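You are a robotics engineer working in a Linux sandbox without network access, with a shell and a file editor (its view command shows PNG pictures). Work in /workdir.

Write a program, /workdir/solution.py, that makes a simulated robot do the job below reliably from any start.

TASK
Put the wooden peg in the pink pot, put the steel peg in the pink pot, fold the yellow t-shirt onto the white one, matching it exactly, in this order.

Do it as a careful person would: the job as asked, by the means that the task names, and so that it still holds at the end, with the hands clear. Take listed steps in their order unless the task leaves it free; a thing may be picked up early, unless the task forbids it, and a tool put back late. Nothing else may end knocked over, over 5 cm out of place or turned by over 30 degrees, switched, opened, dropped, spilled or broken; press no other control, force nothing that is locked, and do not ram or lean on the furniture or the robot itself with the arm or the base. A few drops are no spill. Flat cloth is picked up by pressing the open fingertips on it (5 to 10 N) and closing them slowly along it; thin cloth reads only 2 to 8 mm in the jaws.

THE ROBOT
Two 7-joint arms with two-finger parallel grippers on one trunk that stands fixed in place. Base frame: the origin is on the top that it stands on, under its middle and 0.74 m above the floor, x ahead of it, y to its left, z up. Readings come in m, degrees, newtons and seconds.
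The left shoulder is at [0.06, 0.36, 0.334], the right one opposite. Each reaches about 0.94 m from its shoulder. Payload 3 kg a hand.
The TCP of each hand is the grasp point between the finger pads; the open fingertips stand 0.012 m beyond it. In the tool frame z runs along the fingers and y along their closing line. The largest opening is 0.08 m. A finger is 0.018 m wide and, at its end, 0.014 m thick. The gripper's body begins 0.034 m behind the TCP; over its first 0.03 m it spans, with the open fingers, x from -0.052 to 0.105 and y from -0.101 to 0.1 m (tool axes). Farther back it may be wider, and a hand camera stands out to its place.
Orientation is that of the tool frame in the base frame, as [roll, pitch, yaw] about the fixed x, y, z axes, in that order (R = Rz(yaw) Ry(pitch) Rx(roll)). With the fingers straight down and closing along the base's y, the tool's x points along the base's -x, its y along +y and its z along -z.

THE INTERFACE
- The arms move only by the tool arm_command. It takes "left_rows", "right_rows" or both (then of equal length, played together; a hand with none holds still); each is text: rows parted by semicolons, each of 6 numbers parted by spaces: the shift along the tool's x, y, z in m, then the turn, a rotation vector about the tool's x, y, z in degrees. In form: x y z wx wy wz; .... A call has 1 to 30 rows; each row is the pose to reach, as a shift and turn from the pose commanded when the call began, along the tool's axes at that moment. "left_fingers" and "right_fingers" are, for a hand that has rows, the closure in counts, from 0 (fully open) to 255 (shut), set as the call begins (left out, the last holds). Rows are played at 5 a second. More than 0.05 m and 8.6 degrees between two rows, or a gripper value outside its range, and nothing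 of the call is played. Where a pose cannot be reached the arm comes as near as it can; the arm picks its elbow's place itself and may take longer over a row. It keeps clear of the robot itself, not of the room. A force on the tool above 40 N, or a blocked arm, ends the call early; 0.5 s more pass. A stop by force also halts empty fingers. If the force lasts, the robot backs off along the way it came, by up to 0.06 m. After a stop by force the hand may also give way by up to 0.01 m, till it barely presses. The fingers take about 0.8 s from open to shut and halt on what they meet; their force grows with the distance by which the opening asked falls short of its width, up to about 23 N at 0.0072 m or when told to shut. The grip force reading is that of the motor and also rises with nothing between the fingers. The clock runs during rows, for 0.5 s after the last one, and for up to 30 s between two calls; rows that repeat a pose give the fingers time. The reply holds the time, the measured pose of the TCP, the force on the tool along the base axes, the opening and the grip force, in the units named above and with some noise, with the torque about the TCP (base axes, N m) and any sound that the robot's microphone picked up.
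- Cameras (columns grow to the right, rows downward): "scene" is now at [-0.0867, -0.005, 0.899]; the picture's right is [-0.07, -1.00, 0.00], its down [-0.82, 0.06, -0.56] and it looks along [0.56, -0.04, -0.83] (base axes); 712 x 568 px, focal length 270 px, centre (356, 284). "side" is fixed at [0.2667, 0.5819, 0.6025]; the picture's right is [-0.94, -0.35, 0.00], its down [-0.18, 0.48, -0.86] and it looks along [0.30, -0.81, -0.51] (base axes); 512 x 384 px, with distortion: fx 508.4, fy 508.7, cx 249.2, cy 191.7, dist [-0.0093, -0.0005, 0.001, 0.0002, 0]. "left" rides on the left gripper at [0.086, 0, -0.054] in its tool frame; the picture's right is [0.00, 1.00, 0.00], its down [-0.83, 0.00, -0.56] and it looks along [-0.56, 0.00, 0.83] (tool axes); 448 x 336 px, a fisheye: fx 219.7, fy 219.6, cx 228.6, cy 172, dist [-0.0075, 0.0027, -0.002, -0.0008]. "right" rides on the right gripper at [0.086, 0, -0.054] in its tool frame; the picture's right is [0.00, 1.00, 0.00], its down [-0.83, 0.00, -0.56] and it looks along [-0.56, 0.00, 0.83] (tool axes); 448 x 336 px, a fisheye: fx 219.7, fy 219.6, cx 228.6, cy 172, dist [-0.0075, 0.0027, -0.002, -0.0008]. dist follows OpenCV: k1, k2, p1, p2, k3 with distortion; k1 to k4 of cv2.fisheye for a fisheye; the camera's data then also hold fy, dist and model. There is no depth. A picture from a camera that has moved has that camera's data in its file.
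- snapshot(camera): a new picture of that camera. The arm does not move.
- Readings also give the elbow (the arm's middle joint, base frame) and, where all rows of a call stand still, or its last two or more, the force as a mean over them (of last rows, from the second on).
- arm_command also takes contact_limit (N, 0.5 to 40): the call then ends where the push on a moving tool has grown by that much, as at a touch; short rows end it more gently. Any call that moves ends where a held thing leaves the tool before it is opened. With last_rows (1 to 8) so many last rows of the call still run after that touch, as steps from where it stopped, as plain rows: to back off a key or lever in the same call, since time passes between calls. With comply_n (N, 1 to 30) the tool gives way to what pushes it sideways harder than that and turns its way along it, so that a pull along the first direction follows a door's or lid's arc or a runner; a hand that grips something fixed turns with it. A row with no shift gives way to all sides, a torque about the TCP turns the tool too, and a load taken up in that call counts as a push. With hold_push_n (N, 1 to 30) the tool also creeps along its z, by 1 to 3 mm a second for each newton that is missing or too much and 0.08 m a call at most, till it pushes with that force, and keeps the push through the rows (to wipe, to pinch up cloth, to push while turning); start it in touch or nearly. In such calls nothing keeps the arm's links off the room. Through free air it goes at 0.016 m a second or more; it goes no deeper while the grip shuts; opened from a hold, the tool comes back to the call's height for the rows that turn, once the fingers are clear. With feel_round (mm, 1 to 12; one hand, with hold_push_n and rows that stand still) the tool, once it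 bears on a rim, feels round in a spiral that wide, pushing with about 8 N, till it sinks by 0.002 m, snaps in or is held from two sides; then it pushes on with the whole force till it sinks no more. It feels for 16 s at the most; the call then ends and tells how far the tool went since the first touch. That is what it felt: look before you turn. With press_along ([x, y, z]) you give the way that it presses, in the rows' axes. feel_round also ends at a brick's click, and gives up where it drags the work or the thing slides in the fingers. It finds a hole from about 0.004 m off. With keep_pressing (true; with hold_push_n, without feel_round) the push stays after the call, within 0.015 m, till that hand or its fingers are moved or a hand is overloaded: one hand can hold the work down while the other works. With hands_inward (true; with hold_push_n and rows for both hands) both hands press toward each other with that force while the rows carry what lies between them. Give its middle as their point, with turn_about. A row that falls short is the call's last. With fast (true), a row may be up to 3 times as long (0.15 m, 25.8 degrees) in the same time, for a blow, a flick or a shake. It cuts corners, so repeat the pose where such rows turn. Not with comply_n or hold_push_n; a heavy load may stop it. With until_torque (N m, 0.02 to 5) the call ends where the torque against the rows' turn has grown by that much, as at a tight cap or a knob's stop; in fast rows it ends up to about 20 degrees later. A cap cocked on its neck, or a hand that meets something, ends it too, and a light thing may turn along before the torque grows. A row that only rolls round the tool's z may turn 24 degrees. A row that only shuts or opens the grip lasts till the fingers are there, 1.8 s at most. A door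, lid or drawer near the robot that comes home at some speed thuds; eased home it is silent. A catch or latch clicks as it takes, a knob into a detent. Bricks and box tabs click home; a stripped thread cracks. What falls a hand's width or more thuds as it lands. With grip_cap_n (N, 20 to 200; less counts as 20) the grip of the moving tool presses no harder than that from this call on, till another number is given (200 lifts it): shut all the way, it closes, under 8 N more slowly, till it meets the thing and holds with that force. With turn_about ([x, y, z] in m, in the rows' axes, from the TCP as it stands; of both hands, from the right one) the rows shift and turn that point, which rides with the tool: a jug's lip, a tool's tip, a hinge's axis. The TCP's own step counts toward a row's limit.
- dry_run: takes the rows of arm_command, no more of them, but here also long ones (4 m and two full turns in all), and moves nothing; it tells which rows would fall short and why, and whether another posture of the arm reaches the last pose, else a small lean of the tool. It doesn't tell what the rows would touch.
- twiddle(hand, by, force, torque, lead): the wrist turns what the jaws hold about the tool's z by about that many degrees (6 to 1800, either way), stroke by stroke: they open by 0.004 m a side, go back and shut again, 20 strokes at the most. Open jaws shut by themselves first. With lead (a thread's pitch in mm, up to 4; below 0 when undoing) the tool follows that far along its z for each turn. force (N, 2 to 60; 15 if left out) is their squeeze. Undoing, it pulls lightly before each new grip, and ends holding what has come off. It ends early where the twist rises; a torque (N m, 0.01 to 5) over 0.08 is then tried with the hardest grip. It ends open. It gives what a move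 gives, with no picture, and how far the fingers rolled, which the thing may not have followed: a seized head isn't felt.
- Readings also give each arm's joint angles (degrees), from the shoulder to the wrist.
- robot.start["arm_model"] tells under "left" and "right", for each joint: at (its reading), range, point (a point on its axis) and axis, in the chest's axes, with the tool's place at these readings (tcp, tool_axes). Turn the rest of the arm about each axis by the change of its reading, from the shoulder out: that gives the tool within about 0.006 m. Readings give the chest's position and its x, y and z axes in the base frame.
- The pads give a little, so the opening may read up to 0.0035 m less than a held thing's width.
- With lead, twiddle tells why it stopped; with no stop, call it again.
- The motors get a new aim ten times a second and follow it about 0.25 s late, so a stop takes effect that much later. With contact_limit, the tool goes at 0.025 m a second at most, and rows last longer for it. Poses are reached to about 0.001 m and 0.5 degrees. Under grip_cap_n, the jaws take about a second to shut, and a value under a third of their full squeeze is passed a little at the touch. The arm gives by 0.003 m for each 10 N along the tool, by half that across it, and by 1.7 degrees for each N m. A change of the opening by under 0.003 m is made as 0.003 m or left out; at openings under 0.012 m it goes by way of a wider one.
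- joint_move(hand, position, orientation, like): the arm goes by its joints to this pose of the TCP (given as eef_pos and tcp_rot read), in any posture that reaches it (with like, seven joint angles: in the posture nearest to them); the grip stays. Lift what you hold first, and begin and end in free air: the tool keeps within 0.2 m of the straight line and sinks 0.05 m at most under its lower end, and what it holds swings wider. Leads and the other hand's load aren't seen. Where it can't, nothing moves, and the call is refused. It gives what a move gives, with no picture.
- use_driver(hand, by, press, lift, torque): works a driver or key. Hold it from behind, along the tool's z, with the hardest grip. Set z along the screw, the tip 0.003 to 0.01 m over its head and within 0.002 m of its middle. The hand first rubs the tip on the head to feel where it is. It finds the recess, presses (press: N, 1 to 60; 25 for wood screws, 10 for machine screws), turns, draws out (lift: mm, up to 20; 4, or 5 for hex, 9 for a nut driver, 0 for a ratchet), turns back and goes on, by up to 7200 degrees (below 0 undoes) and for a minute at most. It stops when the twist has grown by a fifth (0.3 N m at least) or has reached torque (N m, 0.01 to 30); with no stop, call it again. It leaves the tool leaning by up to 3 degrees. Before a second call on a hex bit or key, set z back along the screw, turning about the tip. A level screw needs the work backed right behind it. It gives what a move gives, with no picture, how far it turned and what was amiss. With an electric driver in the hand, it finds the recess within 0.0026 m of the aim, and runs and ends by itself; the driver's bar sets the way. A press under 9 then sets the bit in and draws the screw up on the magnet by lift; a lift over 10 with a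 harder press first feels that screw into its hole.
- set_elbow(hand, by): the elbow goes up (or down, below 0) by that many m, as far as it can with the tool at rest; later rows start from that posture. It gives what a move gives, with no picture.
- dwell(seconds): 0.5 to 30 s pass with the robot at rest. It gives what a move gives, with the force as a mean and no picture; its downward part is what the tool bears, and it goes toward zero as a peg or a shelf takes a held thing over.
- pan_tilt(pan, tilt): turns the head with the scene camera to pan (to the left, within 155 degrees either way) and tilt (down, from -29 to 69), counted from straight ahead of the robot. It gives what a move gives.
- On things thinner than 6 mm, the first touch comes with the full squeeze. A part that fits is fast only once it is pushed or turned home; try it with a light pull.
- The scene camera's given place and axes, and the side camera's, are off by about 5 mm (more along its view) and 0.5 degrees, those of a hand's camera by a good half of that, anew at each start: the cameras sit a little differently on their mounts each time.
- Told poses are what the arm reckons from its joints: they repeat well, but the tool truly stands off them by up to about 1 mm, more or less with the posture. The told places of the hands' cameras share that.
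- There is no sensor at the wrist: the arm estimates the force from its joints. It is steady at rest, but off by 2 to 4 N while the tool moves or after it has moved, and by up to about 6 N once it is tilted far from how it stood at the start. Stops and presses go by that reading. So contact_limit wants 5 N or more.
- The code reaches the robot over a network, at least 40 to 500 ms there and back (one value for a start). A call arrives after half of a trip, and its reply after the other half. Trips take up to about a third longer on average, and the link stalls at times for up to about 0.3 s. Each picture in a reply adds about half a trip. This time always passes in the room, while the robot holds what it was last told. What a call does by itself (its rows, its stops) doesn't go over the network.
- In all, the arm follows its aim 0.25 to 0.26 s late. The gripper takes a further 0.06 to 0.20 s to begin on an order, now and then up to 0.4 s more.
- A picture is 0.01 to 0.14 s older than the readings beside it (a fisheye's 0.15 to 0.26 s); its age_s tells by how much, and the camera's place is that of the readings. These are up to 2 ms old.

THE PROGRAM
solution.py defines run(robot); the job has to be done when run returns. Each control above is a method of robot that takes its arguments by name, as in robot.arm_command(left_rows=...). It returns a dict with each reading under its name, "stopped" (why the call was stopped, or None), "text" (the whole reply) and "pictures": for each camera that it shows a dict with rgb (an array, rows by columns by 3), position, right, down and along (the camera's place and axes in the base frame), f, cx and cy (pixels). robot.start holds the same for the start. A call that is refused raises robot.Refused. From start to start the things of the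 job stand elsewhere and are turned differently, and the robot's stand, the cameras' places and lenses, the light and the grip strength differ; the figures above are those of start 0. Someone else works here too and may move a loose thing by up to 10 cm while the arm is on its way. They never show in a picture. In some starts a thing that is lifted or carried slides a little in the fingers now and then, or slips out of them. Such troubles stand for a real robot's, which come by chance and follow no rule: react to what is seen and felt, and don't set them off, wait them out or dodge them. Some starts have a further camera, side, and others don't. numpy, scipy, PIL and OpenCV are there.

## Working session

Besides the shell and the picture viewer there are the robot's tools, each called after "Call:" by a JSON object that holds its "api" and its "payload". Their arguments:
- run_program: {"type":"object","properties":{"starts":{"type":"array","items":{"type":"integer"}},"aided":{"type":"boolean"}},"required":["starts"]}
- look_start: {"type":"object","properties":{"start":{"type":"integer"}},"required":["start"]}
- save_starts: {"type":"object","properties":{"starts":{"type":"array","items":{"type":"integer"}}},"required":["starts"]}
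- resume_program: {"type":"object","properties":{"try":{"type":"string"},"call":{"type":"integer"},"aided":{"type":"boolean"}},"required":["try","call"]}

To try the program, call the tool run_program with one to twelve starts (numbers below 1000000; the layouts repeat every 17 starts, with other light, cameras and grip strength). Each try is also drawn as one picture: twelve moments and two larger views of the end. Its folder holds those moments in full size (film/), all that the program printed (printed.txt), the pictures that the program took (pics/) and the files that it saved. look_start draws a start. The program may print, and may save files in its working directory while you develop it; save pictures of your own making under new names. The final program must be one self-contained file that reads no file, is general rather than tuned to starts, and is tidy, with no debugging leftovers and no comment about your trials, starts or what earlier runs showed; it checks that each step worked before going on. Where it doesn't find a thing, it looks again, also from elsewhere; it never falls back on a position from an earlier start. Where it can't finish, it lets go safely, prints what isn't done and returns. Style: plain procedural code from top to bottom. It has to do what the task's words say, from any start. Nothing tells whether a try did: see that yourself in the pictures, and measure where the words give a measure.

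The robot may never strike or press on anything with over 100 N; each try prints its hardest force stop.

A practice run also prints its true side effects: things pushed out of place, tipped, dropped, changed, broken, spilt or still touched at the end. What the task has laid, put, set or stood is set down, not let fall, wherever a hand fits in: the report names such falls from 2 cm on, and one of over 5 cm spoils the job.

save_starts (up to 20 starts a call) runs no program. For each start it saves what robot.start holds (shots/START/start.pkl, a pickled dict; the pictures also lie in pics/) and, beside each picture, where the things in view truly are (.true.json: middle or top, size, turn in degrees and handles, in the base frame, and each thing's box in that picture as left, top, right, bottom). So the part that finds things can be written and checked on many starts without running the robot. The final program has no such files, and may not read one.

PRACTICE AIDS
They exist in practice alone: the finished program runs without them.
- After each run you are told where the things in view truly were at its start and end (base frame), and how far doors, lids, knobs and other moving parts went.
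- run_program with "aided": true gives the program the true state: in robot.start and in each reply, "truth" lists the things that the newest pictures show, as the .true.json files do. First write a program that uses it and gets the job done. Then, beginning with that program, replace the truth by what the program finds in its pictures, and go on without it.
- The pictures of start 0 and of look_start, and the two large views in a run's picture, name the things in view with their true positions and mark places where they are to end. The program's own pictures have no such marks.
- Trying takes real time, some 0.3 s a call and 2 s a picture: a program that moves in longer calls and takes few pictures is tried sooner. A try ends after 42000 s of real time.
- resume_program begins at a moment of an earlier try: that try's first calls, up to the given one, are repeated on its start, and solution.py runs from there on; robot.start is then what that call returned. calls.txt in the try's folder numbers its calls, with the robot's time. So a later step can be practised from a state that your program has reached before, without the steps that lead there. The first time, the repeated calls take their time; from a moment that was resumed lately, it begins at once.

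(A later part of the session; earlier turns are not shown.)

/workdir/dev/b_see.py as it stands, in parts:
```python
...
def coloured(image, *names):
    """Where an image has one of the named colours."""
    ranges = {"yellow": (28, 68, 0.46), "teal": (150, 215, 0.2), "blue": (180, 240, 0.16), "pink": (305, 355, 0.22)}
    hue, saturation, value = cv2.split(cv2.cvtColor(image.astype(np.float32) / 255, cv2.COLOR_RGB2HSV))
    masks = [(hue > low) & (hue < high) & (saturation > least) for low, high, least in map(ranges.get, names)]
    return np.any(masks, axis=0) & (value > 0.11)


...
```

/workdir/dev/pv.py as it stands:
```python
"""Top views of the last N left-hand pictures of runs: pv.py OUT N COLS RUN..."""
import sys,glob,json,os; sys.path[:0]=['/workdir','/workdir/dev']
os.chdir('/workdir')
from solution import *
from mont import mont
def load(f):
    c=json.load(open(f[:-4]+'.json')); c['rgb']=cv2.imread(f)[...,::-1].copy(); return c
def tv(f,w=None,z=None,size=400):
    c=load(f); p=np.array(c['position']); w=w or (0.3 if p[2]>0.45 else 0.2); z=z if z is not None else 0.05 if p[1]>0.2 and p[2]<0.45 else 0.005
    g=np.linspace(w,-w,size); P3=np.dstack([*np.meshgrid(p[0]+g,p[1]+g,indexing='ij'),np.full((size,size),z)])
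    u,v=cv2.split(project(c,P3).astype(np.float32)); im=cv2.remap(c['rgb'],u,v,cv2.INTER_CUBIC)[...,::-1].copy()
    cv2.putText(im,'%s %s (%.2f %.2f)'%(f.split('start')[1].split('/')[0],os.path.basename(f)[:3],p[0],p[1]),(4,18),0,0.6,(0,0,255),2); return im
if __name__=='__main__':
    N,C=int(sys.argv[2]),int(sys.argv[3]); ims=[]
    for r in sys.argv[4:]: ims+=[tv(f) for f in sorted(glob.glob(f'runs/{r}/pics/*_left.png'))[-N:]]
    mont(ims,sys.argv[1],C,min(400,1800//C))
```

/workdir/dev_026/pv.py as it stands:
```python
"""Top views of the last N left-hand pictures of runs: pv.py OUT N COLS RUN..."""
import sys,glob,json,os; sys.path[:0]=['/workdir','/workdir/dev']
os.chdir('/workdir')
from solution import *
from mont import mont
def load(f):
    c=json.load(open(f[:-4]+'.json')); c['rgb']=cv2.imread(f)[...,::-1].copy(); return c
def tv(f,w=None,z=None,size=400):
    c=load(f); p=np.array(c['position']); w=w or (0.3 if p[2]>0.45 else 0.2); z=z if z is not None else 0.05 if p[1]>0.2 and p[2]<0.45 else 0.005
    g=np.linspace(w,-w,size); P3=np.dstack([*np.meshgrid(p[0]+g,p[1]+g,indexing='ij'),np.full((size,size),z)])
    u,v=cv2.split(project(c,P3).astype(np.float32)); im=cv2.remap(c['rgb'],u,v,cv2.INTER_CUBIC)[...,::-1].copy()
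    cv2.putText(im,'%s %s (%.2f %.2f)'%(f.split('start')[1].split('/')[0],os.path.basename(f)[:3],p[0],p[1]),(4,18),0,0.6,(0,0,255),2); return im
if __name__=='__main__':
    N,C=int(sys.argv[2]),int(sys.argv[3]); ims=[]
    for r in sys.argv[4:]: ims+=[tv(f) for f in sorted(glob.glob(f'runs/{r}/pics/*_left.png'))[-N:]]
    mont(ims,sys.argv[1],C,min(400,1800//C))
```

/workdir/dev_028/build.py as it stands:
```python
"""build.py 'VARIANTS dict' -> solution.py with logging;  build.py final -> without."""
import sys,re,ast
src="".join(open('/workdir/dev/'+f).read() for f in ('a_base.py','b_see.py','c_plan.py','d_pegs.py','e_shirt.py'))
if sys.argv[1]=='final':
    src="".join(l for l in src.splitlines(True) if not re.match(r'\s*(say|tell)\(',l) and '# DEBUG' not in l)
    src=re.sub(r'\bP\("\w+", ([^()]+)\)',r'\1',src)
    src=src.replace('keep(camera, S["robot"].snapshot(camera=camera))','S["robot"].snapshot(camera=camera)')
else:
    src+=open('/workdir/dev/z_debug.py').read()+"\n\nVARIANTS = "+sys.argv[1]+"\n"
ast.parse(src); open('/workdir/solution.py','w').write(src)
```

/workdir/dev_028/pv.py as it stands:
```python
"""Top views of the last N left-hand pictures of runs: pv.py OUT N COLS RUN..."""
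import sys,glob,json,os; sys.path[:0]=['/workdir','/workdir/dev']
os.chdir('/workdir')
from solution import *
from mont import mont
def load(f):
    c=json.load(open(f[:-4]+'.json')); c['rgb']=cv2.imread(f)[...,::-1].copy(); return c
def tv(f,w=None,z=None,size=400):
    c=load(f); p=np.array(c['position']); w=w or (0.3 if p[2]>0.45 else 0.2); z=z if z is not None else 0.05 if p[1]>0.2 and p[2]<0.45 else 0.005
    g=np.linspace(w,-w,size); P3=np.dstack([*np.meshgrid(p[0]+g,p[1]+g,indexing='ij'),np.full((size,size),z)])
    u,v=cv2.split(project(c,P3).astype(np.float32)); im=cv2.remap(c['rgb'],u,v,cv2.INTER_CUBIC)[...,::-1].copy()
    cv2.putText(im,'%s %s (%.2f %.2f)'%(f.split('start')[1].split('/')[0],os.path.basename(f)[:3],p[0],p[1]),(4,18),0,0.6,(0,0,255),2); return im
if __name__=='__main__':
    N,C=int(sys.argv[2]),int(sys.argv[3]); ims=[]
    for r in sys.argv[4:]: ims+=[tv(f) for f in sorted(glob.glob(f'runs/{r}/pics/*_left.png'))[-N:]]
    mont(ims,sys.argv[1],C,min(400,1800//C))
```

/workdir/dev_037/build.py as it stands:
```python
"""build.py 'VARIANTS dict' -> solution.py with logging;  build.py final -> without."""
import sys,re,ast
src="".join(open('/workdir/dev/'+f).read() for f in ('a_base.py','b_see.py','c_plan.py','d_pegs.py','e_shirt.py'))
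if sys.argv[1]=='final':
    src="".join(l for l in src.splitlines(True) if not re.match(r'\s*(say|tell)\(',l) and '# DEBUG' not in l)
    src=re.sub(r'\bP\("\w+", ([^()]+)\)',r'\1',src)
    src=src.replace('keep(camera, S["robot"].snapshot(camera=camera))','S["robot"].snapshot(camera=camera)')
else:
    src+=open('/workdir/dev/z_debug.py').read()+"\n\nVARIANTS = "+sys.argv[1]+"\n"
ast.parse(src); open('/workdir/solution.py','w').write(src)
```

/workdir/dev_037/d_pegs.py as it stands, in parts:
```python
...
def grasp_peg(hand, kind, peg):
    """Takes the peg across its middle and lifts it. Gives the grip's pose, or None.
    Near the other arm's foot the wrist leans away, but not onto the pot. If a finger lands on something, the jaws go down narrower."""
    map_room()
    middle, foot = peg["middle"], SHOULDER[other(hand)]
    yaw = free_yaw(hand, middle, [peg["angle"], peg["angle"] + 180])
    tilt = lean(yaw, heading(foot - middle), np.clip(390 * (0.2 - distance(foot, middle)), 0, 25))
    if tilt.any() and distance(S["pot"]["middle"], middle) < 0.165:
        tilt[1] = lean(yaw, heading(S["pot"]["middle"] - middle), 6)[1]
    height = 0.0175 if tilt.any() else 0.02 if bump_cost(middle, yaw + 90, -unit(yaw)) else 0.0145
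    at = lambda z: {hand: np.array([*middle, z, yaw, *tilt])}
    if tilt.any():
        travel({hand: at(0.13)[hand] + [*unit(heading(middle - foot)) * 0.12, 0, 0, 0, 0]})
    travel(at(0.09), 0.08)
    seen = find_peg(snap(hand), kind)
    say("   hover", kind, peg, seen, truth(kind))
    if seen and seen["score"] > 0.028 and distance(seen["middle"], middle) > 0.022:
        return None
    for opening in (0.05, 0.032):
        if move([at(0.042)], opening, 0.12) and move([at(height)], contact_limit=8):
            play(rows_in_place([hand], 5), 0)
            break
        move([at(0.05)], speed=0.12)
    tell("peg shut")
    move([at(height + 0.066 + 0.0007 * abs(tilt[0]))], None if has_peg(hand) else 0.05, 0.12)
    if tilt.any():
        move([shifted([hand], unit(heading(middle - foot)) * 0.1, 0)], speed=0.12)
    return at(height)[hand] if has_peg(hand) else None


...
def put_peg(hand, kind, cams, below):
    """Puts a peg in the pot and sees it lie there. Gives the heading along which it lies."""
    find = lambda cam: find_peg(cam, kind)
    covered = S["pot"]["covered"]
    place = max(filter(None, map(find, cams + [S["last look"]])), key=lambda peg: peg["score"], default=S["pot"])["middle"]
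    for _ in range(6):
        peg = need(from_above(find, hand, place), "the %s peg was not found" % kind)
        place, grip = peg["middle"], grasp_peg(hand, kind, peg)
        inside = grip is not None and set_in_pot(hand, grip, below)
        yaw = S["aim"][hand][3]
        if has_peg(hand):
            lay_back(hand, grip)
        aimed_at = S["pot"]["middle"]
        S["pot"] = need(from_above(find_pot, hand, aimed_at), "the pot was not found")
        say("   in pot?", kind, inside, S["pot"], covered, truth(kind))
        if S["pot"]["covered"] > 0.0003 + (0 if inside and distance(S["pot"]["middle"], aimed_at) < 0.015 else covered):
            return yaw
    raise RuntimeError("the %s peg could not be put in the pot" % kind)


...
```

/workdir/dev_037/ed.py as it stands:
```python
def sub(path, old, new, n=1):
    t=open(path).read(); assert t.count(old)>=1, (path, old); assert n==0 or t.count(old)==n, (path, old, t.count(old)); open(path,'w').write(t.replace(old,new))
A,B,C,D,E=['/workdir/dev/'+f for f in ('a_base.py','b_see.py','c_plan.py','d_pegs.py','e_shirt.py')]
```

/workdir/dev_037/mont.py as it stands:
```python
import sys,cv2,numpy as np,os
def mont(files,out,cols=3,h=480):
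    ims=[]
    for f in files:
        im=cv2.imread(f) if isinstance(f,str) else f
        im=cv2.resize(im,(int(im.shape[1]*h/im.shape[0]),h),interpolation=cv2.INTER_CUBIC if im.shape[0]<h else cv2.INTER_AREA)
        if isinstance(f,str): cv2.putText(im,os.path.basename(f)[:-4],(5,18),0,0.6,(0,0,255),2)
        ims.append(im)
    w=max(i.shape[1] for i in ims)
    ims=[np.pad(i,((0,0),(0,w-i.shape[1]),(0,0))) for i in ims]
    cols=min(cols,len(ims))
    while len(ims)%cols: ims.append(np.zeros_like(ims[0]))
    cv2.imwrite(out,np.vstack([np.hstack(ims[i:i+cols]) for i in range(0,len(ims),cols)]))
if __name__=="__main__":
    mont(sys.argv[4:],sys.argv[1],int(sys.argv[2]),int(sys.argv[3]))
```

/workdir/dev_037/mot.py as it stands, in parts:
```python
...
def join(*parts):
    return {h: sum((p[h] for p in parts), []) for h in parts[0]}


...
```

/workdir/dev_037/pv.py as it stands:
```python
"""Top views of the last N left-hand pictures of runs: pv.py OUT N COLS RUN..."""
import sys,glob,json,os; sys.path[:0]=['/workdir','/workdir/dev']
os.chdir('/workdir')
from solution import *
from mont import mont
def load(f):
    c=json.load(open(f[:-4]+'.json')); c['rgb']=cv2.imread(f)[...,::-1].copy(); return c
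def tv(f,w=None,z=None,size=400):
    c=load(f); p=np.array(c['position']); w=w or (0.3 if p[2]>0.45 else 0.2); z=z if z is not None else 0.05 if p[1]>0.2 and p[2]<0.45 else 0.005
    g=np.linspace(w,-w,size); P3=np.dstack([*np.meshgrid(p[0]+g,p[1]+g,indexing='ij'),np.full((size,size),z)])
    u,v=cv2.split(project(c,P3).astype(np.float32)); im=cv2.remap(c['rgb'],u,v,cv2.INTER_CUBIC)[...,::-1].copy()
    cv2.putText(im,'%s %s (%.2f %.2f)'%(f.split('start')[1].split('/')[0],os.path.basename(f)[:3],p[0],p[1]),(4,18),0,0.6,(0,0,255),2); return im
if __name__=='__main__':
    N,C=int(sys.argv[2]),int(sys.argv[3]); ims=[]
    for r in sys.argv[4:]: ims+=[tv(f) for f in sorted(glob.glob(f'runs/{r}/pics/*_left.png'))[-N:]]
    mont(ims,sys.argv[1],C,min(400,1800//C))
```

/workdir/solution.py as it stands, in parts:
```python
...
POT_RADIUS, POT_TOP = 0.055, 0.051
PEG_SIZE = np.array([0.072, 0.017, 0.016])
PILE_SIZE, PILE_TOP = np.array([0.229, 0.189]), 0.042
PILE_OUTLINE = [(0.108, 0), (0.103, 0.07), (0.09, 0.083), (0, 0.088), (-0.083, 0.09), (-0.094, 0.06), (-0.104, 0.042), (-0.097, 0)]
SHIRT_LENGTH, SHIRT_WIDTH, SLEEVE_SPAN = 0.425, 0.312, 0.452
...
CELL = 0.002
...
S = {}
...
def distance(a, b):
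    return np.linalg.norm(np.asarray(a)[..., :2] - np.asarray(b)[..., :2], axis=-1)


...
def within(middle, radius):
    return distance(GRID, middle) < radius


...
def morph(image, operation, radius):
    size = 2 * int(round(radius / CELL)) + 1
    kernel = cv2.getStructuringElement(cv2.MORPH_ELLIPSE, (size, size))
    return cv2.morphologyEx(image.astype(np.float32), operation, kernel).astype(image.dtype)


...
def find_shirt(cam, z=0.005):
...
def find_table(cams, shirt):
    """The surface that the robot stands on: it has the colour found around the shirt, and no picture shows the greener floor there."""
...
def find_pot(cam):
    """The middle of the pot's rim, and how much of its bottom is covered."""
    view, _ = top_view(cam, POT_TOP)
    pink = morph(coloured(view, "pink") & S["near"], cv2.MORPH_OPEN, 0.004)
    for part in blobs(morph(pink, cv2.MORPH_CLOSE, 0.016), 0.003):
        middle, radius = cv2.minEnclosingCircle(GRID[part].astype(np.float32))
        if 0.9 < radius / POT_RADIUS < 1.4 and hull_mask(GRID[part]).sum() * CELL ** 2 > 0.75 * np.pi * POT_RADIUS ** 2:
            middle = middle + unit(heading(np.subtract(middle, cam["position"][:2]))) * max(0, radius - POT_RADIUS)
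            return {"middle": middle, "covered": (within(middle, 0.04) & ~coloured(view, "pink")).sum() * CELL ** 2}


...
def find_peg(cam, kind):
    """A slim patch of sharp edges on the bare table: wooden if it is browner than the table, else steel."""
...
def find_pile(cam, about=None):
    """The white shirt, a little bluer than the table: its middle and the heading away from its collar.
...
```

```bash
cd /workdir; head -40 runs/041_start245/log.txt | cut -c1-260; python3 dev/t33.py runs/041_start*
```

```text
#1#2   fit {middle:[0.546 0.560] angle:1.000 score:0.099} 4 0.973 0.049
   glare [0.279 0.000]
#3survey right {middle:[0.546 0.560] angle:1.000 score:0.099} {middle:[0.507 -0.192] covered:0.000} 1 None
#4#5   hover wooden {middle:[0.642 -0.136] angle:6 score:0.064} {middle:[0.646 -0.144] angle:6 score:0.049} None
[peg shut] t=22.8 real=79 | l 0.478 0.323 0.300 -0 0 -0 F[0.2, -1.2, -0.3] w0.0800 | r 0.642 -0.136 0.015 186 -0 0 F[-0.8, -1.4, 0.0] w0.0159
#6   over {middle:[0.507 -0.192] covered:0.000} {middle:[0.511 -0.197] covered:0.0020} None None None
[peg down] t=29.5 real=115 | l 0.478 0.323 0.300 -0 0 -0 F[0.2, -1.2, -0.4] w0.0800 | r 0.507 -0.192 0.020 186 -0 0 F[-0.6, 0.1, 1.2] w0.0159
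#7   in pot? wooden True {middle:[0.506 -0.192] covered:0.0009} 0.000 None
#8#9   hover steel {middle:[0.620 -0.248] angle:90 score:0.053} {middle:[0.616 -0.252] angle:84 score:0.046} None
[peg shut] t=51.1 real=180 | l 0.478 0.323 0.300 -0 0 -0 F[0.5, -1.0, -0.4] w0.0800 | r 0.620 -0.248 0.020 90 -0 -0 F[0.2, -1.5, 1.8] w0.0000
#10   in pot? steel False {middle:[0.510 -0.194] covered:0.0014} 0.0009 None
#11see: area 0.0287 print 0.0000 None
[see] t=60.7 real=206 | l 0.518 0.113 0.489 -90 -21 0 F[1.1, 0.1, -0.3] w0.0800 | r 0.478 -0.324 0.300 -75 -0 -0 F[-0.5, -1.6, 1.0] w0.0800
   hem score 0.689 length 0.152 [0.539 0.219] -113 [412 255 69 -76 2730] None
   place [0.630 0.130] -5 cost 0.0054
   unwind right [10 34 32 98 -22 54 -69] [43 30 -6 99 4 51 -84]
[pressed] t=72.2 real=261 | l 0.471 0.255 0.015 -60 -0 -0 F[0.4, -1.6, 6.6] w0.0501 | r 0.570 0.082 0.016 120 -0 -0 F[-0.4, -1.8, 7.0] w0.0499
   change [-0.0006 0.0007]
[shut] t=75.3 real=485 | l 0.471 0.255 0.015 -60 0 0 F[-1.3, -2.9, 7.8] w0.0043 | r 0.571 0.082 0.016 119 0 -0 F[-0.9, -0.9, 7.3] w0.0047
[carried] t=78.4 real=596 | l 0.359 0.254 0.450 -95 -2 -7 F[0.9, -0.8, -0.3] w0.0043 | r 0.342 0.055 0.450 85 2 7 F[0.8, -1.6, 0.4] w0.0046
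[taut] t=83.2 real=735 | l 0.368 0.357 0.450 -95 1 -10 F[0.5, -3.1, 0.9] w0.0043 | r 0.334 -0.049 0.450 85 -0 0 F[-1.0, -0.2, -0.1] w0.0046
[carried] t=83.9 real=754 | l 0.368 0.357 0.450 -95 0 -10 F[0.6, -3.1, 0.9] w0.0043 | r 0.334 -0.049 0.450 85 -0 0 F[-1.0, -0.1, 0.0] w0.0046
[shaken] t=86.5 real=820 | l 0.369 0.357 0.451 -95 1 -10 F[-0.7, -2.4, 0.2] w0.0043 | r 0.333 -0.048 0.450 85 -0 0 F[0.3, -1.3, 0.7] w0.0046
[carried] t=90.2 real=914 | l 0.647 0.333 0.035 -95 -0 -0 F[0.4, -0.1, -0.7] w0.0042 | r 0.612 -0.073 0.034 85 0 0 F[-1.6, -0.4, 0.3] w0.0046
#12see: area 0.0855 print 0.0000 None
[see] t=96.5 real=966 | l 0.512 0.080 0.488 -90 -21 0 F[0.4, -1.5, -0.4] w0.0798 | r 0.478 -0.324 0.300 85 -0 0 F[0.0, -0.5, 1.7] w0.0796
   hem score 0.980 length 0.265 [0.399 0.128] -4 [10 254 79 -77 1600] spread
   place [0.280 -0.070] 33 cost 0.0070
[pressed] t=103.5 real=1005 | l 0.425 0.277 0.014 -98 0 0 F[0.0, -1.4, 8.2] w0.0346 | r 0.383 -0.003 0.014 82 -0 -0 F[0.2, -2.5, 5.7] w0.0356
   change [-0.0004 -0.0011]
[shut] t=104.8 real=1034 | l 0.438 0.275 0.015 -98 0 -0 F[-1.2, -1.5, 7.4] w0.0020 | r 0.396 -0.005 0.014 82 0 -0 F[-2.2, -0.7, 8.4] w0.0018
[carried] t=108.8 real=1104 | l 0.427 0.199 0.500 -57 0 -0 F[0.9, -1.1, -0.5] w0.0018 | r 0.587 -0.046 0.500 123 -0 0 F[-0.7, -1.5, 0.6] w0.0018
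[shaken] t=112.1 real=1151 | l 0.427 0.200 0.501 -57 0 -0 F[1.4, -1.3, -0.9] w0.0018 | r 0.586 -0.046 0.499 123 -0 0 F[-0.2, -0.9, 0.4] w0.0018
[carried] t=114.7 real=1182 | l 0.552 0.281 0.480 -57 -0 10 F[1.2, -0.7, -1.0] w0.0018 | r 0.712 0.035 0.480 123 -1 -31 F[-0.1, -0.7, 0.1] w0.0018
#13   print pixels 113
[carried] t=118.5 real=1238 | l 0.199 0.053 0.025 -57 -2 0 F[0.8, -1.2, -0.8] w0.0018 | r 0.360 -0.193 0.025 123 -0 1 F[-0.7, -0.7, -0.4] w0.0018
#14see: area 0.1396 print 0.0000 None
[see] t=124.2 real=1264 | l 0.447 -0.022 0.490 -90 -21 -0 F[0.9, -0.8, -1.5] w0.0798 | r 0.479 -0.323 0.300 123 0 -0 F[-0.8, -0.8, 0.2] w0.0798
   hem score 1.000 length 0.431 [0.262 -0.073] 32 [0.000 0.000 0.880 -27 -63] flat
   side 1 [0.016 0.160] [0.366 0.185]
041_start295 star +2.5 t -0.010 area 0.0023 0.0051 0.0065
041_start298 star -2.6 t -0.006 area 0.0018 0.0064 0.0062
041_start304 star +0.8 t -0.007 area 0.0024 0.0061 0.0068
041_start321 star +1.0 t +0.003 area 0.0023 0.0068 0.0078
```

View /workdir/v/m.png

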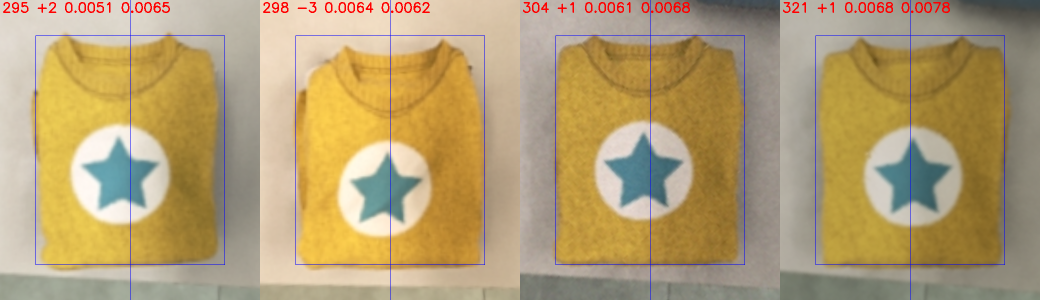

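```bash
cd /workdir; cat > dev/t35.py <<'EOF'
import sys,glob,pickle; sys.path[:0]=['/workdir','/workdir/dev']
from pv import *
ims=[]
for n in (3,7,8,9,10):
    c=pickle.load(open(glob.glob('runs/041_start245/shot%03d*'%n)[0],'rb'))['cam']; im=c['rgb'][...,::-1].copy(); ims.append(im)
    if n in (7,10): ims.append((coloured(c['rgb'],'pink')[...,None]*np.array([255,255,255])).astype(np.uint8))
ims.append(0*ims[0])
cv2.imwrite('v/m.png',np.vstack([np.hstack(ims[:4]),np.hstack(ims[4:])]))
EOF
python3 dev/t35.py; grep -h "in pot?" runs/0[2-4]*/log.txt | sed 's/#[0-9]*//g' | awk '{print $3,$4,$7,$8}' | sed 's/covered://; s/}//' | sort | uniq -c | sort -k2,3 | awk '{printf "%s; ", $0} END {print ""}' | tr -s ' '
```

```text
 1 steel False 0.0008 0.0008; 1 steel False 0.0009 0.0009; 1 steel False 0.0009 0.0011; 1 steel False 0.0014 0.0009; 1 steel True 0.0010 0.0009; 1 steel True 0.0011 0.0008; 1 steel True 0.0018 0.0008; 1 steel True 0.0018 0.0011; 1 steel True 0.0019 0.0010; 1 steel True 0.0020 0.0012; 1 steel True 0.0021 0.0010; 1 steel True 0.0022 0.0009; 1 steel True 0.0023 0.0013; 1 steel True 0.0023 0.0023; 1 steel True 0.0039 0.0037; 2 steel True 0.0010 0.0008; 2 steel True 0.0011 0.0010; 2 steel True 0.0017 0.0010; 2 steel True 0.0017 0.0011; 2 steel True 0.0019 0.0009; 3 steel True 0.0016 0.0010; 4 steel True 0.0016 0.0009; 4 steel True 0.0018 0.0009; 9 steel True 0.0017 0.0009; 18 wooden False 0.000 0.000; 1 wooden True 0.0009 0.0000; 1 wooden True 0.0012 0.000; 1 wooden True 0.0013 0.000; 1 wooden True 0.0023 0.0002; 1 wooden True 0.0037 0.0021; 3 wooden True 0.0011 0.000; 4 wooden True 0.0008 0.000; 9 wooden True 0.0010 0.000; 21 wooden True 0.0009 0.000; 
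```

View /workdir/v/m.png

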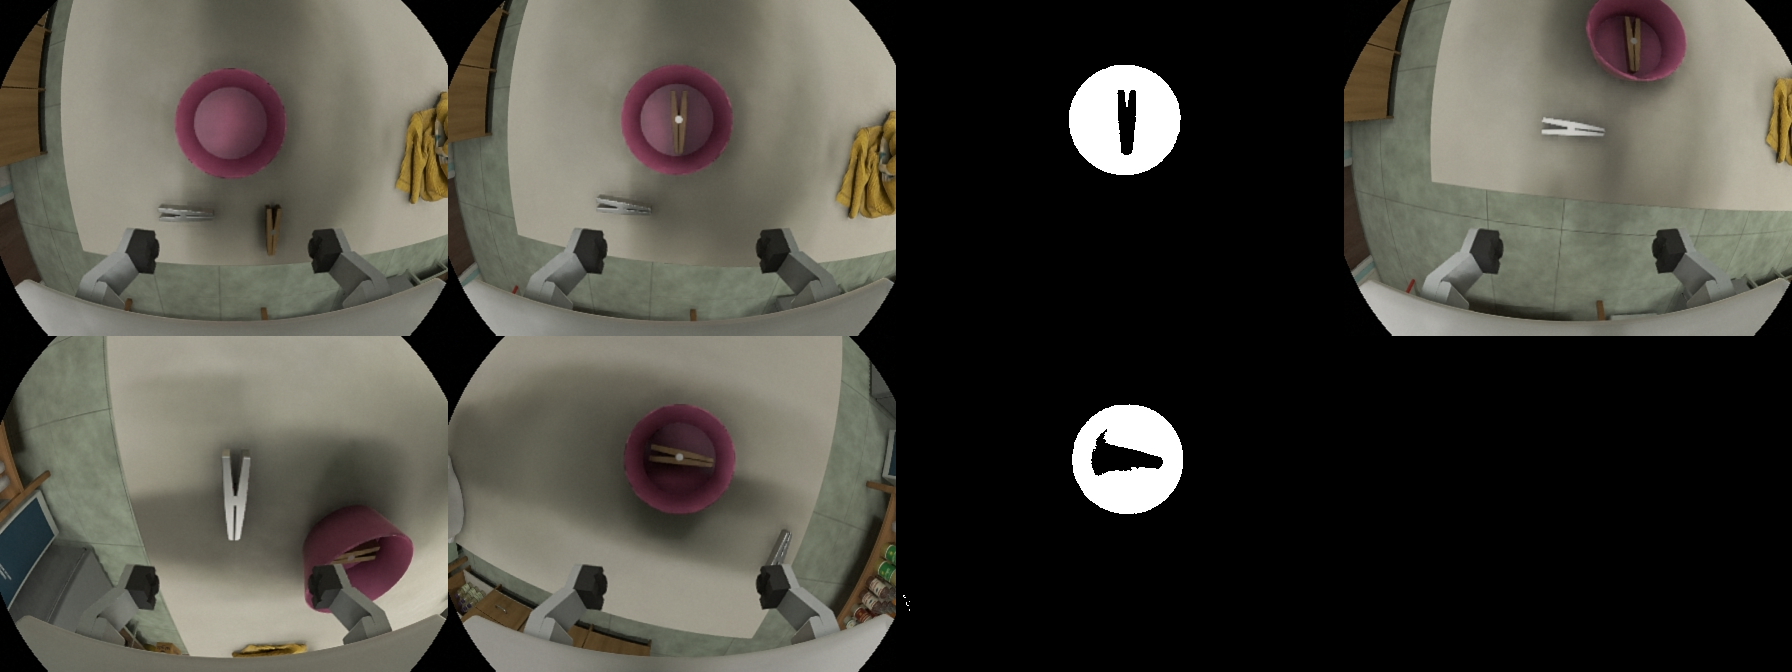

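```bash
cd /workdir; cat > /tmp/e.py <<'EOF'
exec(open('/workdir/dev/ed.py').read())
sub(B,'''            return {"middle": middle, "covered": (within(middle, 0.04) & ~coloured(view, "pink")).sum() * CELL ** 2}
''','''            covered = within(middle, 0.04) & ~coloured(view, "pink") & (view.max(-1) > 34)
            return {"middle": middle, "covered": covered.sum() * CELL ** 2}
''')
sub(B,'''    """The middle of the pot's rim, and how much of its bottom is covered."""''','''    """The middle of the pot's rim, and how much of its bottom is covered; deep shade doesn't count."""''')
sub(D,'''        if S["pot"]["covered"] > 0.0003 + (0 if inside and distance(S["pot"]["middle"], aimed_at) < 0.015 else covered):
            return yaw
''','''        if inside and distance(S["pot"]["middle"], aimed_at) < 0.015 and S["pot"]["covered"] > 0.0003:
            return yaw
        on_table = find(S["last look"])
        if on_table and on_table["score"] > CLEAR_PEG:
            place = on_table["middle"]
        elif grip is not None and S["pot"]["covered"] > covered + 0.0003:
            return yaw
''')
sub(D,'seen["score"] > 0.028','seen["score"] > CLEAR_PEG')
sub(A,'''PEG_SIZE = np.array([0.072, 0.017, 0.016])
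''','''PEG_SIZE = np.array([0.072, 0.017, 0.016])
CLEAR_PEG = 0.028
''')
EOF
python3 /tmp/e.py; python3 dev/build.py '{}'; sed -n '/^def put_peg/,/^def choose/p' dev/d_pegs.py; cat > dev/t36.py <<'EOF'
"""The pot's cover and pegs on the table, in each picture taken after a try at a peg."""
import sys,glob,pickle,re; sys.path[:0]=['/workdir','/workdir/dev']
from pv import *
import solution as M
M.say=lambda *a:None
def f(d):
    L=open(d+'/log.txt').read(); out=[]
    shot=lambda n:pickle.load(open(glob.glob(d+'/shot%03d*'%int(n))[0],'rb'))['cam']
    try:
        cams=[shot(1),shot(2)]; S['near']=within(np.array([0.3,0]),0.65); sh=find_shirt(cams[0]) or find_shirt(cams[1]); S['table']=find_table(cams,sh)
        S['pile']=find_pile(cams[0]) or find_pile(cams[1]); S['near']=morph(S['table'],cv2.MORPH_DILATE,0.03)
        for m in re.finditer(r'#(\d+)   in pot\? (\w+) (\w+) \S+ \S+ covered:([\d.]+)',L):
            c=shot(m[1]); p=find_pot(c); g=find_peg(c,m[2])
            out.append('%s %s %s>%.4f peg %s'%(m[2][0],m[3][0],m[4],p['covered'],'-' if not g else '%.3f'%g['score']))
    except Exception as e: return d[5:]+' '+repr(e)[:40]
    return d[5:]+' '+' | '.join(out)
from multiprocessing import Pool
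cv2.setNumThreads(1)
ds=[os.path.dirname(x) for x in sorted(glob.glob('runs/0[2-4]*/log.txt')) if 'in pot?' in open(x).read()]
for x in Pool(2).map(f,ds): print(x)
EOF
python3 dev/t36.py
```

```text
def put_peg(hand, kind, cams, below):
    """Puts a peg in the pot and sees it lie there. Gives the heading along which it lies."""
    find = lambda cam: find_peg(cam, kind)
    covered = S["pot"]["covered"]
    place = max(filter(None, map(find, cams + [S["last look"]])), key=lambda peg: peg["score"], default=S["pot"])["middle"]
    for _ in range(6):
        peg = need(from_above(find, hand, place), "the %s peg was not found" % kind)
        place, grip = peg["middle"], grasp_peg(hand, kind, peg)
        inside = grip is not None and set_in_pot(hand, grip, below)
        yaw = S["aim"][hand][3]
        if has_peg(hand):
            lay_back(hand, grip)
        aimed_at = S["pot"]["middle"]
        S["pot"] = need(from_above(find_pot, hand, aimed_at), "the pot was not found")
        say("   in pot?", kind, inside, S["pot"], covered, truth(kind))
        if inside and distance(S["pot"]["middle"], aimed_at) < 0.015 and S["pot"]["covered"] > 0.0003:
            return yaw
        on_table = find(S["last look"])
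        if on_table and on_table["score"] > CLEAR_PEG:
            place = on_table["middle"]
        elif grip is not None and S["pot"]["covered"] > covered + 0.0003:
            return yaw
    raise RuntimeError("the %s peg could not be put in the pot" % kind)


def choose_peg_hand(cams):
021_start206 w T 0.0009>0.0009 peg - | s T 0.0022>0.0022 peg -
021_start208 w T 0.0010>0.0010 peg - | s T 0.0017>0.0017 peg -
021_start209 w F 0.000>0.0000 peg 0.061 | w F 0.000>0.0000 peg 0.032 | w T 0.0009>0.0009 peg - | s F 0.0009>0.0009 peg 0.050 | s T 0.0017>0.0017 peg -
021_start210 w T 0.0009>0.0009 peg - | s T 0.0018>0.0018 peg -
021_start211 w T 0.0023>0.0023 peg - | s T 0.0023>0.0023 peg -
021_start213 w T 0.0037>0.0037 peg - | s T 0.0039>0.0039 peg -
021_start214 w T 0.0010>0.0010 peg - | s T 0.0016>0.0016 peg -
021_start215 w T 0.0009>0.0009 peg - | s T 0.0016>0.0016 peg -
021_start216 w T 0.0008>0.0008 peg - | s T 0.0018>0.0018 peg -
021_start218 w T 0.0013>0.0013 peg - | s T 0.0023>0.0021 peg -
021_start219 w T 0.0008>0.0008 peg - | s T 0.0010>0.0010 peg -
021_start220 w T 0.0011>0.0010 peg - | s T 0.0017>0.0017 peg -
025_start241 w T 0.0011>0.0009 peg - | s F 0.0009>0.0009 peg 0.033 | s T 0.0017>0.0017 peg -
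025_start243 w T 0.0010>0.0009 peg - | s T 0.0017>0.0017 peg -
025_start247 w T 0.0012>0.0012 peg - | s T 0.0020>0.0020 peg -
025_start249 w F 0.000>0.0000 peg 0.057 | w T 0.0010>0.0010 peg - | s T 0.0016>0.0016 peg -
025_start252 w T 0.0009>0.0009 peg - | s T 0.0017>0.0016 peg -
025_start253 w T 0.0010>0.0010 peg - | s T 0.0011>0.0011 peg -
028_start255 w T 0.0009>0.0009 peg - | s T 0.0016>0.0016 peg -
028_start256 w T 0.0009>0.0009 peg - | s T 0.0016>0.0016 peg 0.028
028_start258 w T 0.0011>0.0010 peg - | s T 0.0018>0.0018 peg 0.018
028_start261 w T 0.0009>0.0009 peg - | s T 0.0017>0.0017 peg -
028_start262 w T 0.0009>0.0009 peg - | s T 0.0019>0.0016 peg -
028_start263 w F 0.000>0.0000 peg 0.056 | w T 0.0009>0.0009 peg - | s T 0.0019>0.0019 peg -
028_start264 w T 0.0009>0.0009 peg - | s T 0.0017>0.0017 peg -
028_start265 w T 0.0009>0.0009 peg - | s T 0.0017>0.0017 peg -
028_start266 w F 0.000>0.0000 peg 0.050 | w T 0.0009>0.0009 peg - | s T 0.0016>0.0016 peg -
028_start267 w T 0.0009>0.0009 peg - | s T 0.0017>0.0017 peg 0.022
028_start270 w F 0.000>0.0000 peg 0.059 | w F 0.000>0.0000 peg 0.058 | w F 0.000>0.0000 peg 0.059 | w F 0.000>0.0000 peg 0.061 | w F 0.000>0.0000 peg 0.059 | w F 0.000>0.0000 peg 0.058
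028_start287 w T 0.0010>0.0010 peg - | s T 0.0011>0.0011 peg -
034_start1001 w T 0.0009>0.0009 peg - | s T 0.0010>0.0010 peg -
034_start1018 w T 0.0009>0.0009 peg - | s T 0.0017>0.0017 peg -
034_start1035 w T 0.0010>0.0010 peg - | s T 0.0021>0.0021 peg -
034_start1052 w T 0.0009>0.0009 peg - | s T 0.0017>0.0017 peg -
034_start1069 w T 0.0009>0.0009 peg - | s T 0.0018>0.0018 peg -
034_start270 w T 0.0009>0.0009 peg - | s T 0.0018>0.0018 peg -
035_start270 w F 0.000>0.0000 peg 0.060 | w F 0.000>0.0000 peg 0.059 | w F 0.000>0.0000 peg 0.059 | w F 0.000>0.0000 peg 0.059 | w F 0.000>0.0000 peg 0.059 | w F 0.000>0.0000 peg 0.058
036_start270 w T 0.0009>0.0009 peg - | s T 0.0018>0.0018 peg -
041_start245 w T 0.0009>0.0009 peg - | s F 0.0014>0.0008 peg -
041_start295 w F 0.000>0.0000 peg - | w T 0.0009>0.0009 peg - | s T 0.0017>0.0017 peg -
041_start298 w T 0.0010>0.0010 peg - | s T 0.0016>0.0016 peg -
041_start303 w T 0.0010>0.0010 peg - | s T 0.0019>0.0019 peg -
041_start304 w T 0.0008>0.0008 peg - | s T 0.0010>0.0010 peg -
041_start321 w T 0.0008>0.0008 peg - | s F 0.0008>0.0008 peg 0.030 | s T 0.0011>0.0011 peg -
```

```bash
cd /workdir; for k in 303 245 304 321 295 298; do echo "== $k"; grep -h "hem score\|misfit\|resync\|   pile\|   back\|not found\|TROUBLE\|refused" runs/041_start$k/log.txt | cut -c1-230; done; python3 dev/pv.py v/m.png 2 4 041_start303 041_start245
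```

```text
== 303
   resync right [-0.000 -0.000 0.0010 0.200 -0.200 0.100] stopped in row 1 (right hand): the force on the tool changed by as much as was asked; the commanded pose now lies on the row's line, as far along as the tool got [right joi
   hem score 0.687 length 0.151 [0.546 0.222] -113 [420 253 68 -67 2745] None
   hem score 0.986 length 0.266 [0.408 0.049] -0.363 [5 254 82 -60 1591] spread
   hem score 0.997 length 0.427 [0.266 -0.084] 36 [0.000 0.680 0.880 -20 -20] flat
   pile {middle:[0.568 0.232] angle:4 score:0.116} None None
   misfit [0.011 0.0020 -0.011 0.0020]
   back {middle:[0.550 0.506] angle:5} {middle:[0.552 0.500] angle:7 score:0.119} None None
== 245
   hem score 0.689 length 0.152 [0.539 0.219] -113 [412 255 69 -76 2730] None
   hem score 0.980 length 0.265 [0.399 0.128] -4 [10 254 79 -77 1600] spread
   hem score 1.000 length 0.431 [0.262 -0.073] 32 [0.000 0.000 0.880 -27 -63] flat
   pile {middle:[0.550 0.258] angle:0.000 score:0.119} None None
   misfit [0.0020 -0.0040 -0.006 -0.0020]
   back {middle:[0.554 0.564] angle:0.000} {middle:[0.554 0.562] angle:1.000 score:0.110} None None
== 304
   resync left [-0.000 0.000 0.024 -0.100 0.012 0.131] None [left hand out of reach, approached as far as the arm can: row 2 (row 2: the arm would meet the robot's body; short by 0.024 m and 0.0 degrees)]
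   resync left [-0.0010 -0.0010 0.018 0.100 0.200 0.000] stopped in row 2 (left hand): the force on the tool changed by as much as was asked; the commanded pose now lies on the row's line, as far along as the tool got [left joints
   hem score 0.686 length 0.151 [0.395 0.127] -158 [415 253 68 -70 2737] None
   hem score 0.974 length 0.262 [0.277 0.183] -41 [40 254 70 -92 1627] spread
   resync left [0.022 0.022 -0.103 0.100 -5 0.216] None [left hand out of reach, approached as far as the arm can: row 5 (row 5: the arm would meet the robot's body; short by 0.011 m and 0.0 degrees)]
   resync right [0.008 0.006 -0.105 0.100 -0.195 -1.293] None [left hand out of reach, approached as far as the arm can: row 5 (row 5: the arm would meet the robot's body; short by 0.011 m and 0.0 degrees)]
   hem score 1.000 length 0.427 [0.193 0.007] 44 [0.000 0.000 0.760 17 -22] flat
   resync left [-0.0020 0.0020 0.0030 0.070 -0.100 0.300] stopped in row 3 (left hand): the force on the tool passed its limit at 58 N (the readings are from after the stop); the commanded pose is now the measured one [left joints
   resync right [-0.0010 0.005 0.0040 0.170 -0.000 -0.100] stopped in row 3 (left hand): the force on the tool passed its limit at 58 N (the readings are from after the stop); the commanded pose is now the measured one [left joint
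   resync left [-0.0010 -0.0010 0.019 -0.130 -0.100 -0.200] stopped in row 17 (left hand): the arm was blocked (arm near the other arm); the commanded pose is now the measured one [left joints allow a turn about the tool's z of: [
   resync right [-0.0010 -0.0020 0.016 -0.030 -0.100 0.600] stopped in row 17 (left hand): the arm was blocked (arm near the other arm); the commanded pose is now the measured one [left joints allow a turn about the tool's z of: [
   resync left [-0.009 -0.009 -0.106 -0.000 -0.200 -0.200] stopped in row 7 (left hand): the arm was blocked (arm near the other arm); the commanded pose is now the measured one [left joints allow a turn about the tool's z of: [21
   resync right [-0.008 -0.008 -0.104 0.000 -0.378 2.477] stopped in row 7 (left hand): the arm was blocked (arm near the other arm); the commanded pose is now the measured one [left joints allow a turn about the tool's z of: [210
   pile {middle:[0.576 0.288] angle:-42 score:0.123} None None
   misfit [-0.0010 -0.0020 -0.0030 -0.0010]
   back {middle:[0.634 0.350] angle:-45} {middle:[0.634 0.350] angle:-44 score:0.126} None None
== 321
   resync left [0.000 0.000 -0.0010 0.000 -0.090 0.064] stopped in row 4 (left hand): the held thing left the tool; the commanded pose is now the measured one [left joints allow a turn about the tool's z of: [60.0, -70.0]]
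   resync left [-0.000 -0.000 0.008 0.300 0.300 -0.000] stopped in row 2 (left hand): the force on the tool changed by as much as was asked; the commanded pose now lies on the row's line, as far along as the tool got [left joints 
   hem score 0.687 length 0.151 [0.400 0.124] -158 [419 252 67 -75 2738] None
   hem score 0.980 length 0.265 [0.284 0.192] -43 [10 253 81 -83 1599] spread
   resync left [0.019 0.019 -0.104 -0.000 -4 -0.009] None [left hand out of reach, approached as far as the arm can: row 5 (row 5: the arm would meet the robot's body; short by 0.01 m and 0.0 degrees)]
   resync right [0.007 0.007 -0.105 -0.100 -0.000 0.000] None [left hand out of reach, approached as far as the arm can: row 5 (row 5: the arm would meet the robot's body; short by 0.01 m and 0.0 degrees)]
   hem score 1.000 length 0.426 [0.199 0.0010] 46 [0.000 2.640 20 -12 -11] flat
   pile {middle:[0.582 0.286] angle:-40 score:0.114} None None
   misfit [0.0010 0.0030 -0.006 -0.005]
   back {middle:[0.639 0.351] angle:-44} {middle:[0.638 0.348] angle:-43 score:0.122} None None
== 295
   resync right [0.0010 -0.000 0.0020 0.100 -0.000 0.100] stopped in row 1 (right hand): the force on the tool changed by as much as was asked; the commanded pose now lies on the row's line, as far along as the tool got [right joi
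   hem score 0.692 length 0.152 [0.537 0.226] -112 [416 252 69 -62 2730] None
   hem score 0.983 length 0.268 [0.405 0.043] 0.954 [4 255 83 -65 1566] spread
   hem score 0.997 length 0.430 [0.255 -0.068] 31 [0.000 0.360 2.800 -35 -52] flat
   pile {middle:[0.554 0.252] angle:4 score:0.101} None None
   misfit [0.0020 -0.009 -0.0030 0.0010]
   back {middle:[0.546 0.558] angle:4} {middle:[0.548 0.550] angle:4 score:0.126} None None
== 298
   resync right [-0.000 -0.000 0.0010 0.200 -0.000 0.100] stopped in row 1 (right hand): the force on the tool changed by as much as was asked; the commanded pose now lies on the row's line, as far along as the tool got [right joi
   hem score 0.690 length 0.152 [0.496 0.123] 66 [418 254 69 -67 2735] None
   hem score 0.983 length 0.274 [0.410 0.255] -25 [125 247 55 -130 1505] spread
   hem score 0.986 length 0.349 [0.434 -0.023] 90 [16 160 44 -63 759] aside
   hem score 0.993 length 0.424 [0.257 -0.069] 30 [2.760 4 16 -58 14] flat
   resync left [0.0010 -0.0010 0.0030 0.035 -0.100 -0.200] stopped in row 4 (right hand): the force on the tool passed its limit at 51 N (the readings are from after the stop); the commanded pose is now the measured one [left join
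   resync right [0.000 0.000 0.0020 0.035 -0.000 -0.100] stopped in row 4 (right hand): the force on the tool passed its limit at 51 N (the readings are from after the stop); the commanded pose is now the measured one [left joints
   pile {middle:[0.552 0.244] angle:0.500 score:0.107} None None
   misfit [0.0030 -0.0010 -0.009 -0.0010]
   back {middle:[0.550 0.590] angle:-2.500} {middle:[0.548 0.588] angle:4 score:0.111} None None
```

View /workdir/v/m.png

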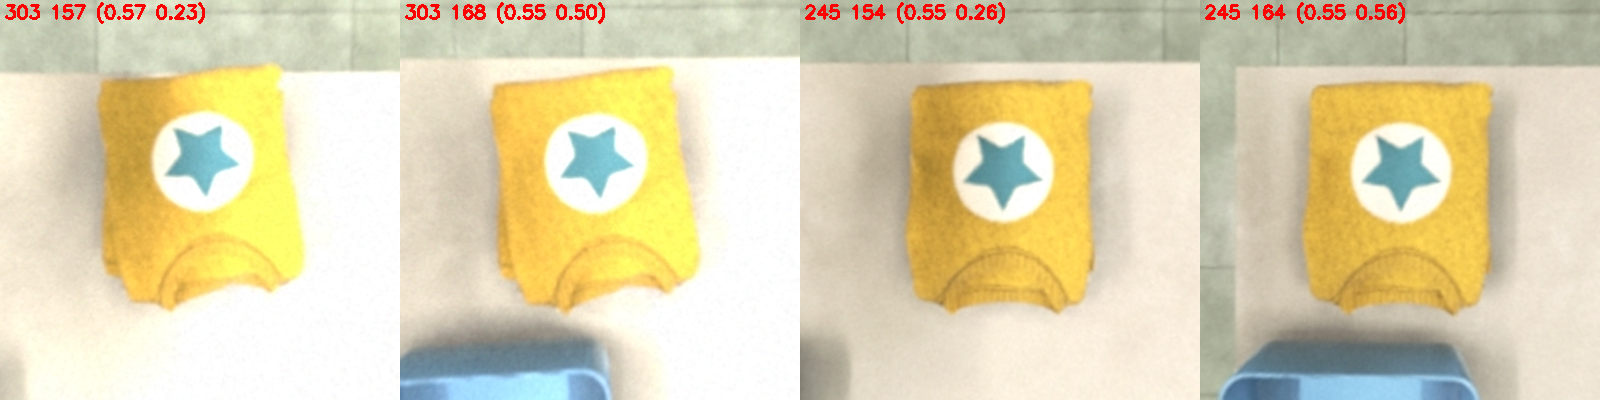

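```bash
cd /workdir; grep -B7 -A16 "passed its limit" runs/041_start304/log.txt | cut -c1-190; echo; grep -B4 -A3 "passed its limit" runs/041_start298/log.txt | cut -c1-190
```

```text
#15see: area 0.1385 print 0.0000 None
[see] t=152.0 real=1368 | l 0.350 0.080 0.490 -90 -21 0 F[0.6, -1.5, -1.8] w0.0799 | r 0.478 -0.323 0.299 135 0 0 F[0.2, 1.4, 1.3] w0.0797
   hem score 1.000 length 0.427 [0.193 0.007] 44 [0.000 0.000 0.760 17 -22] flat
   side 1 [0.020 0.160] [0.362 0.187]
   unwind right [44 6 41 137 -7 38 46] [88 5 -2.600 138 0.100 38 42]
[pressed] t=161.7 real=1402 | l 0.330 0.389 0.015 -137 -0 0 F[-1.5, -0.5, 3.2] w0.0376 | r 0.099 0.136 0.016 43 0 -0 F[1.1, -0.3, 10.2] w0.0380
   change [0.000 0.0005]
   resync left [-0.0020 0.0020 0.0030 0.070 -0.100 0.300] stopped in row 3 (left hand): the force on the tool passed its limit at 58 N (the readings are from after the stop); the commanded p
   resync right [-0.0010 0.005 0.0040 0.170 -0.000 -0.100] stopped in row 3 (left hand): the force on the tool passed its limit at 58 N (the readings are from after the stop); the commanded 
[shut] t=164.2 real=1443 | l 0.337 0.381 0.015 -136 -0 0 F[0.0, -1.1, 5.6] w0.0022 | r 0.108 0.129 0.017 44 -0 -0 F[0.1, 0.9, 4.0] w0.0023
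   dry every row is in reach
[carried] t=167.4 real=1492 | l 0.448 0.264 0.023 -136 0 0 F[-0.6, -0.7, -0.6] w0.0020 | r 0.194 0.035 0.024 44 -0 -0 F[0.5, 1.8, 2.9] w0.0023
   unwind right [60 -32 -52 144 -28 60 -17] [5 -20 -0.300 145 -0.300 55 -38]
#16see: area 0.1091 print 0.0000 None
[see] t=176.2 real=1552 | l 0.345 0.091 0.418 -90 -21 -0 F[0.0, -0.5, -0.9] w0.0799 | r 0.478 -0.324 0.301 44 -0 -0 F[0.0, 2.6, 1.9] w0.0794
   side 1 [0.010 0.088] [0.362 0.097]
   side -1 [0.012 0.154] [0.362 0.181]
[pressed] t=181.0 real=1579 | l 0.579 0.128 0.015 -136 -0 -0 F[-2.3, 0.9, 8.0] w0.0380 | r 0.306 -0.093 0.015 44 0 0 F[-0.3, -1.3, 17.6] w0.0380
   change [-0.0007 -0.0001]
[shut] t=182.4 real=1600 | l 0.569 0.138 0.015 -137 -0 -0 F[1.4, -1.4, 7.5] w0.0023 | r 0.297 -0.083 0.015 43 0 0 F[2.5, -1.8, 10.1] w0.0040
   dry every row is in reach
[carried] t=184.8 real=1640 | l 0.469 0.243 0.024 -137 -0 -0 F[-0.3, 0.1, -0.6] w0.0023 | r 0.223 -0.006 0.024 43 0 0 F[0.1, 0.3, -1.0] w0.0040
#17see: area 0.0742 print 0.0000 None
[see] t=191.3 real=1693 | l 0.345 0.091 0.418 -90 -21 -0 F[0.9, -1.8, -0.8] w0.0794 | r 0.479 -0.323 0.300 44 0 0 F[-0.6, 1.6, 1.5] w0.0799
   side -1 [0.012 0.083] [0.362 0.086]

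   side 1 [0.008 0.093] [0.359 0.087]
   side -1 [0.0034 0.147] [0.359 0.175]
[pressed] t=178.6 real=1882 | l 0.654 -0.037 0.015 -150 0 -0 F[-2.4, 1.1, 6.2] w0.0384 | r 0.333 -0.192 0.014 30 0 0 F[-0.3, -1.3, 8.3] w0.0384
   change [0.000 0.000]
   resync left [0.0010 -0.0010 0.0030 0.035 -0.100 -0.200] stopped in row 4 (right hand): the force on the tool passed its limit at 51 N (the readings are from after the stop); the commanded
   resync right [0.000 0.000 0.0020 0.035 -0.000 -0.100] stopped in row 4 (right hand): the force on the tool passed its limit at 51 N (the readings are from after the stop); the commanded p
[shut] t=182.6 real=1953 | l 0.646 -0.024 0.016 -150 -0 -0 F[-1.6, 0.3, 0.6] w0.0023 | r 0.326 -0.179 0.014 30 -0 -0 F[-0.4, -1.4, 5.3] w0.0023
   dry every row is in reach
[carried] t=185.1 real=2000 | l 0.579 0.092 0.023 -150 -0 -0 F[0.1, -0.6, 0.5] w0.0023 | r 0.279 -0.100 0.024 30 -1 -0 F[1.4, 0.6, 0.7] w0.0023
```

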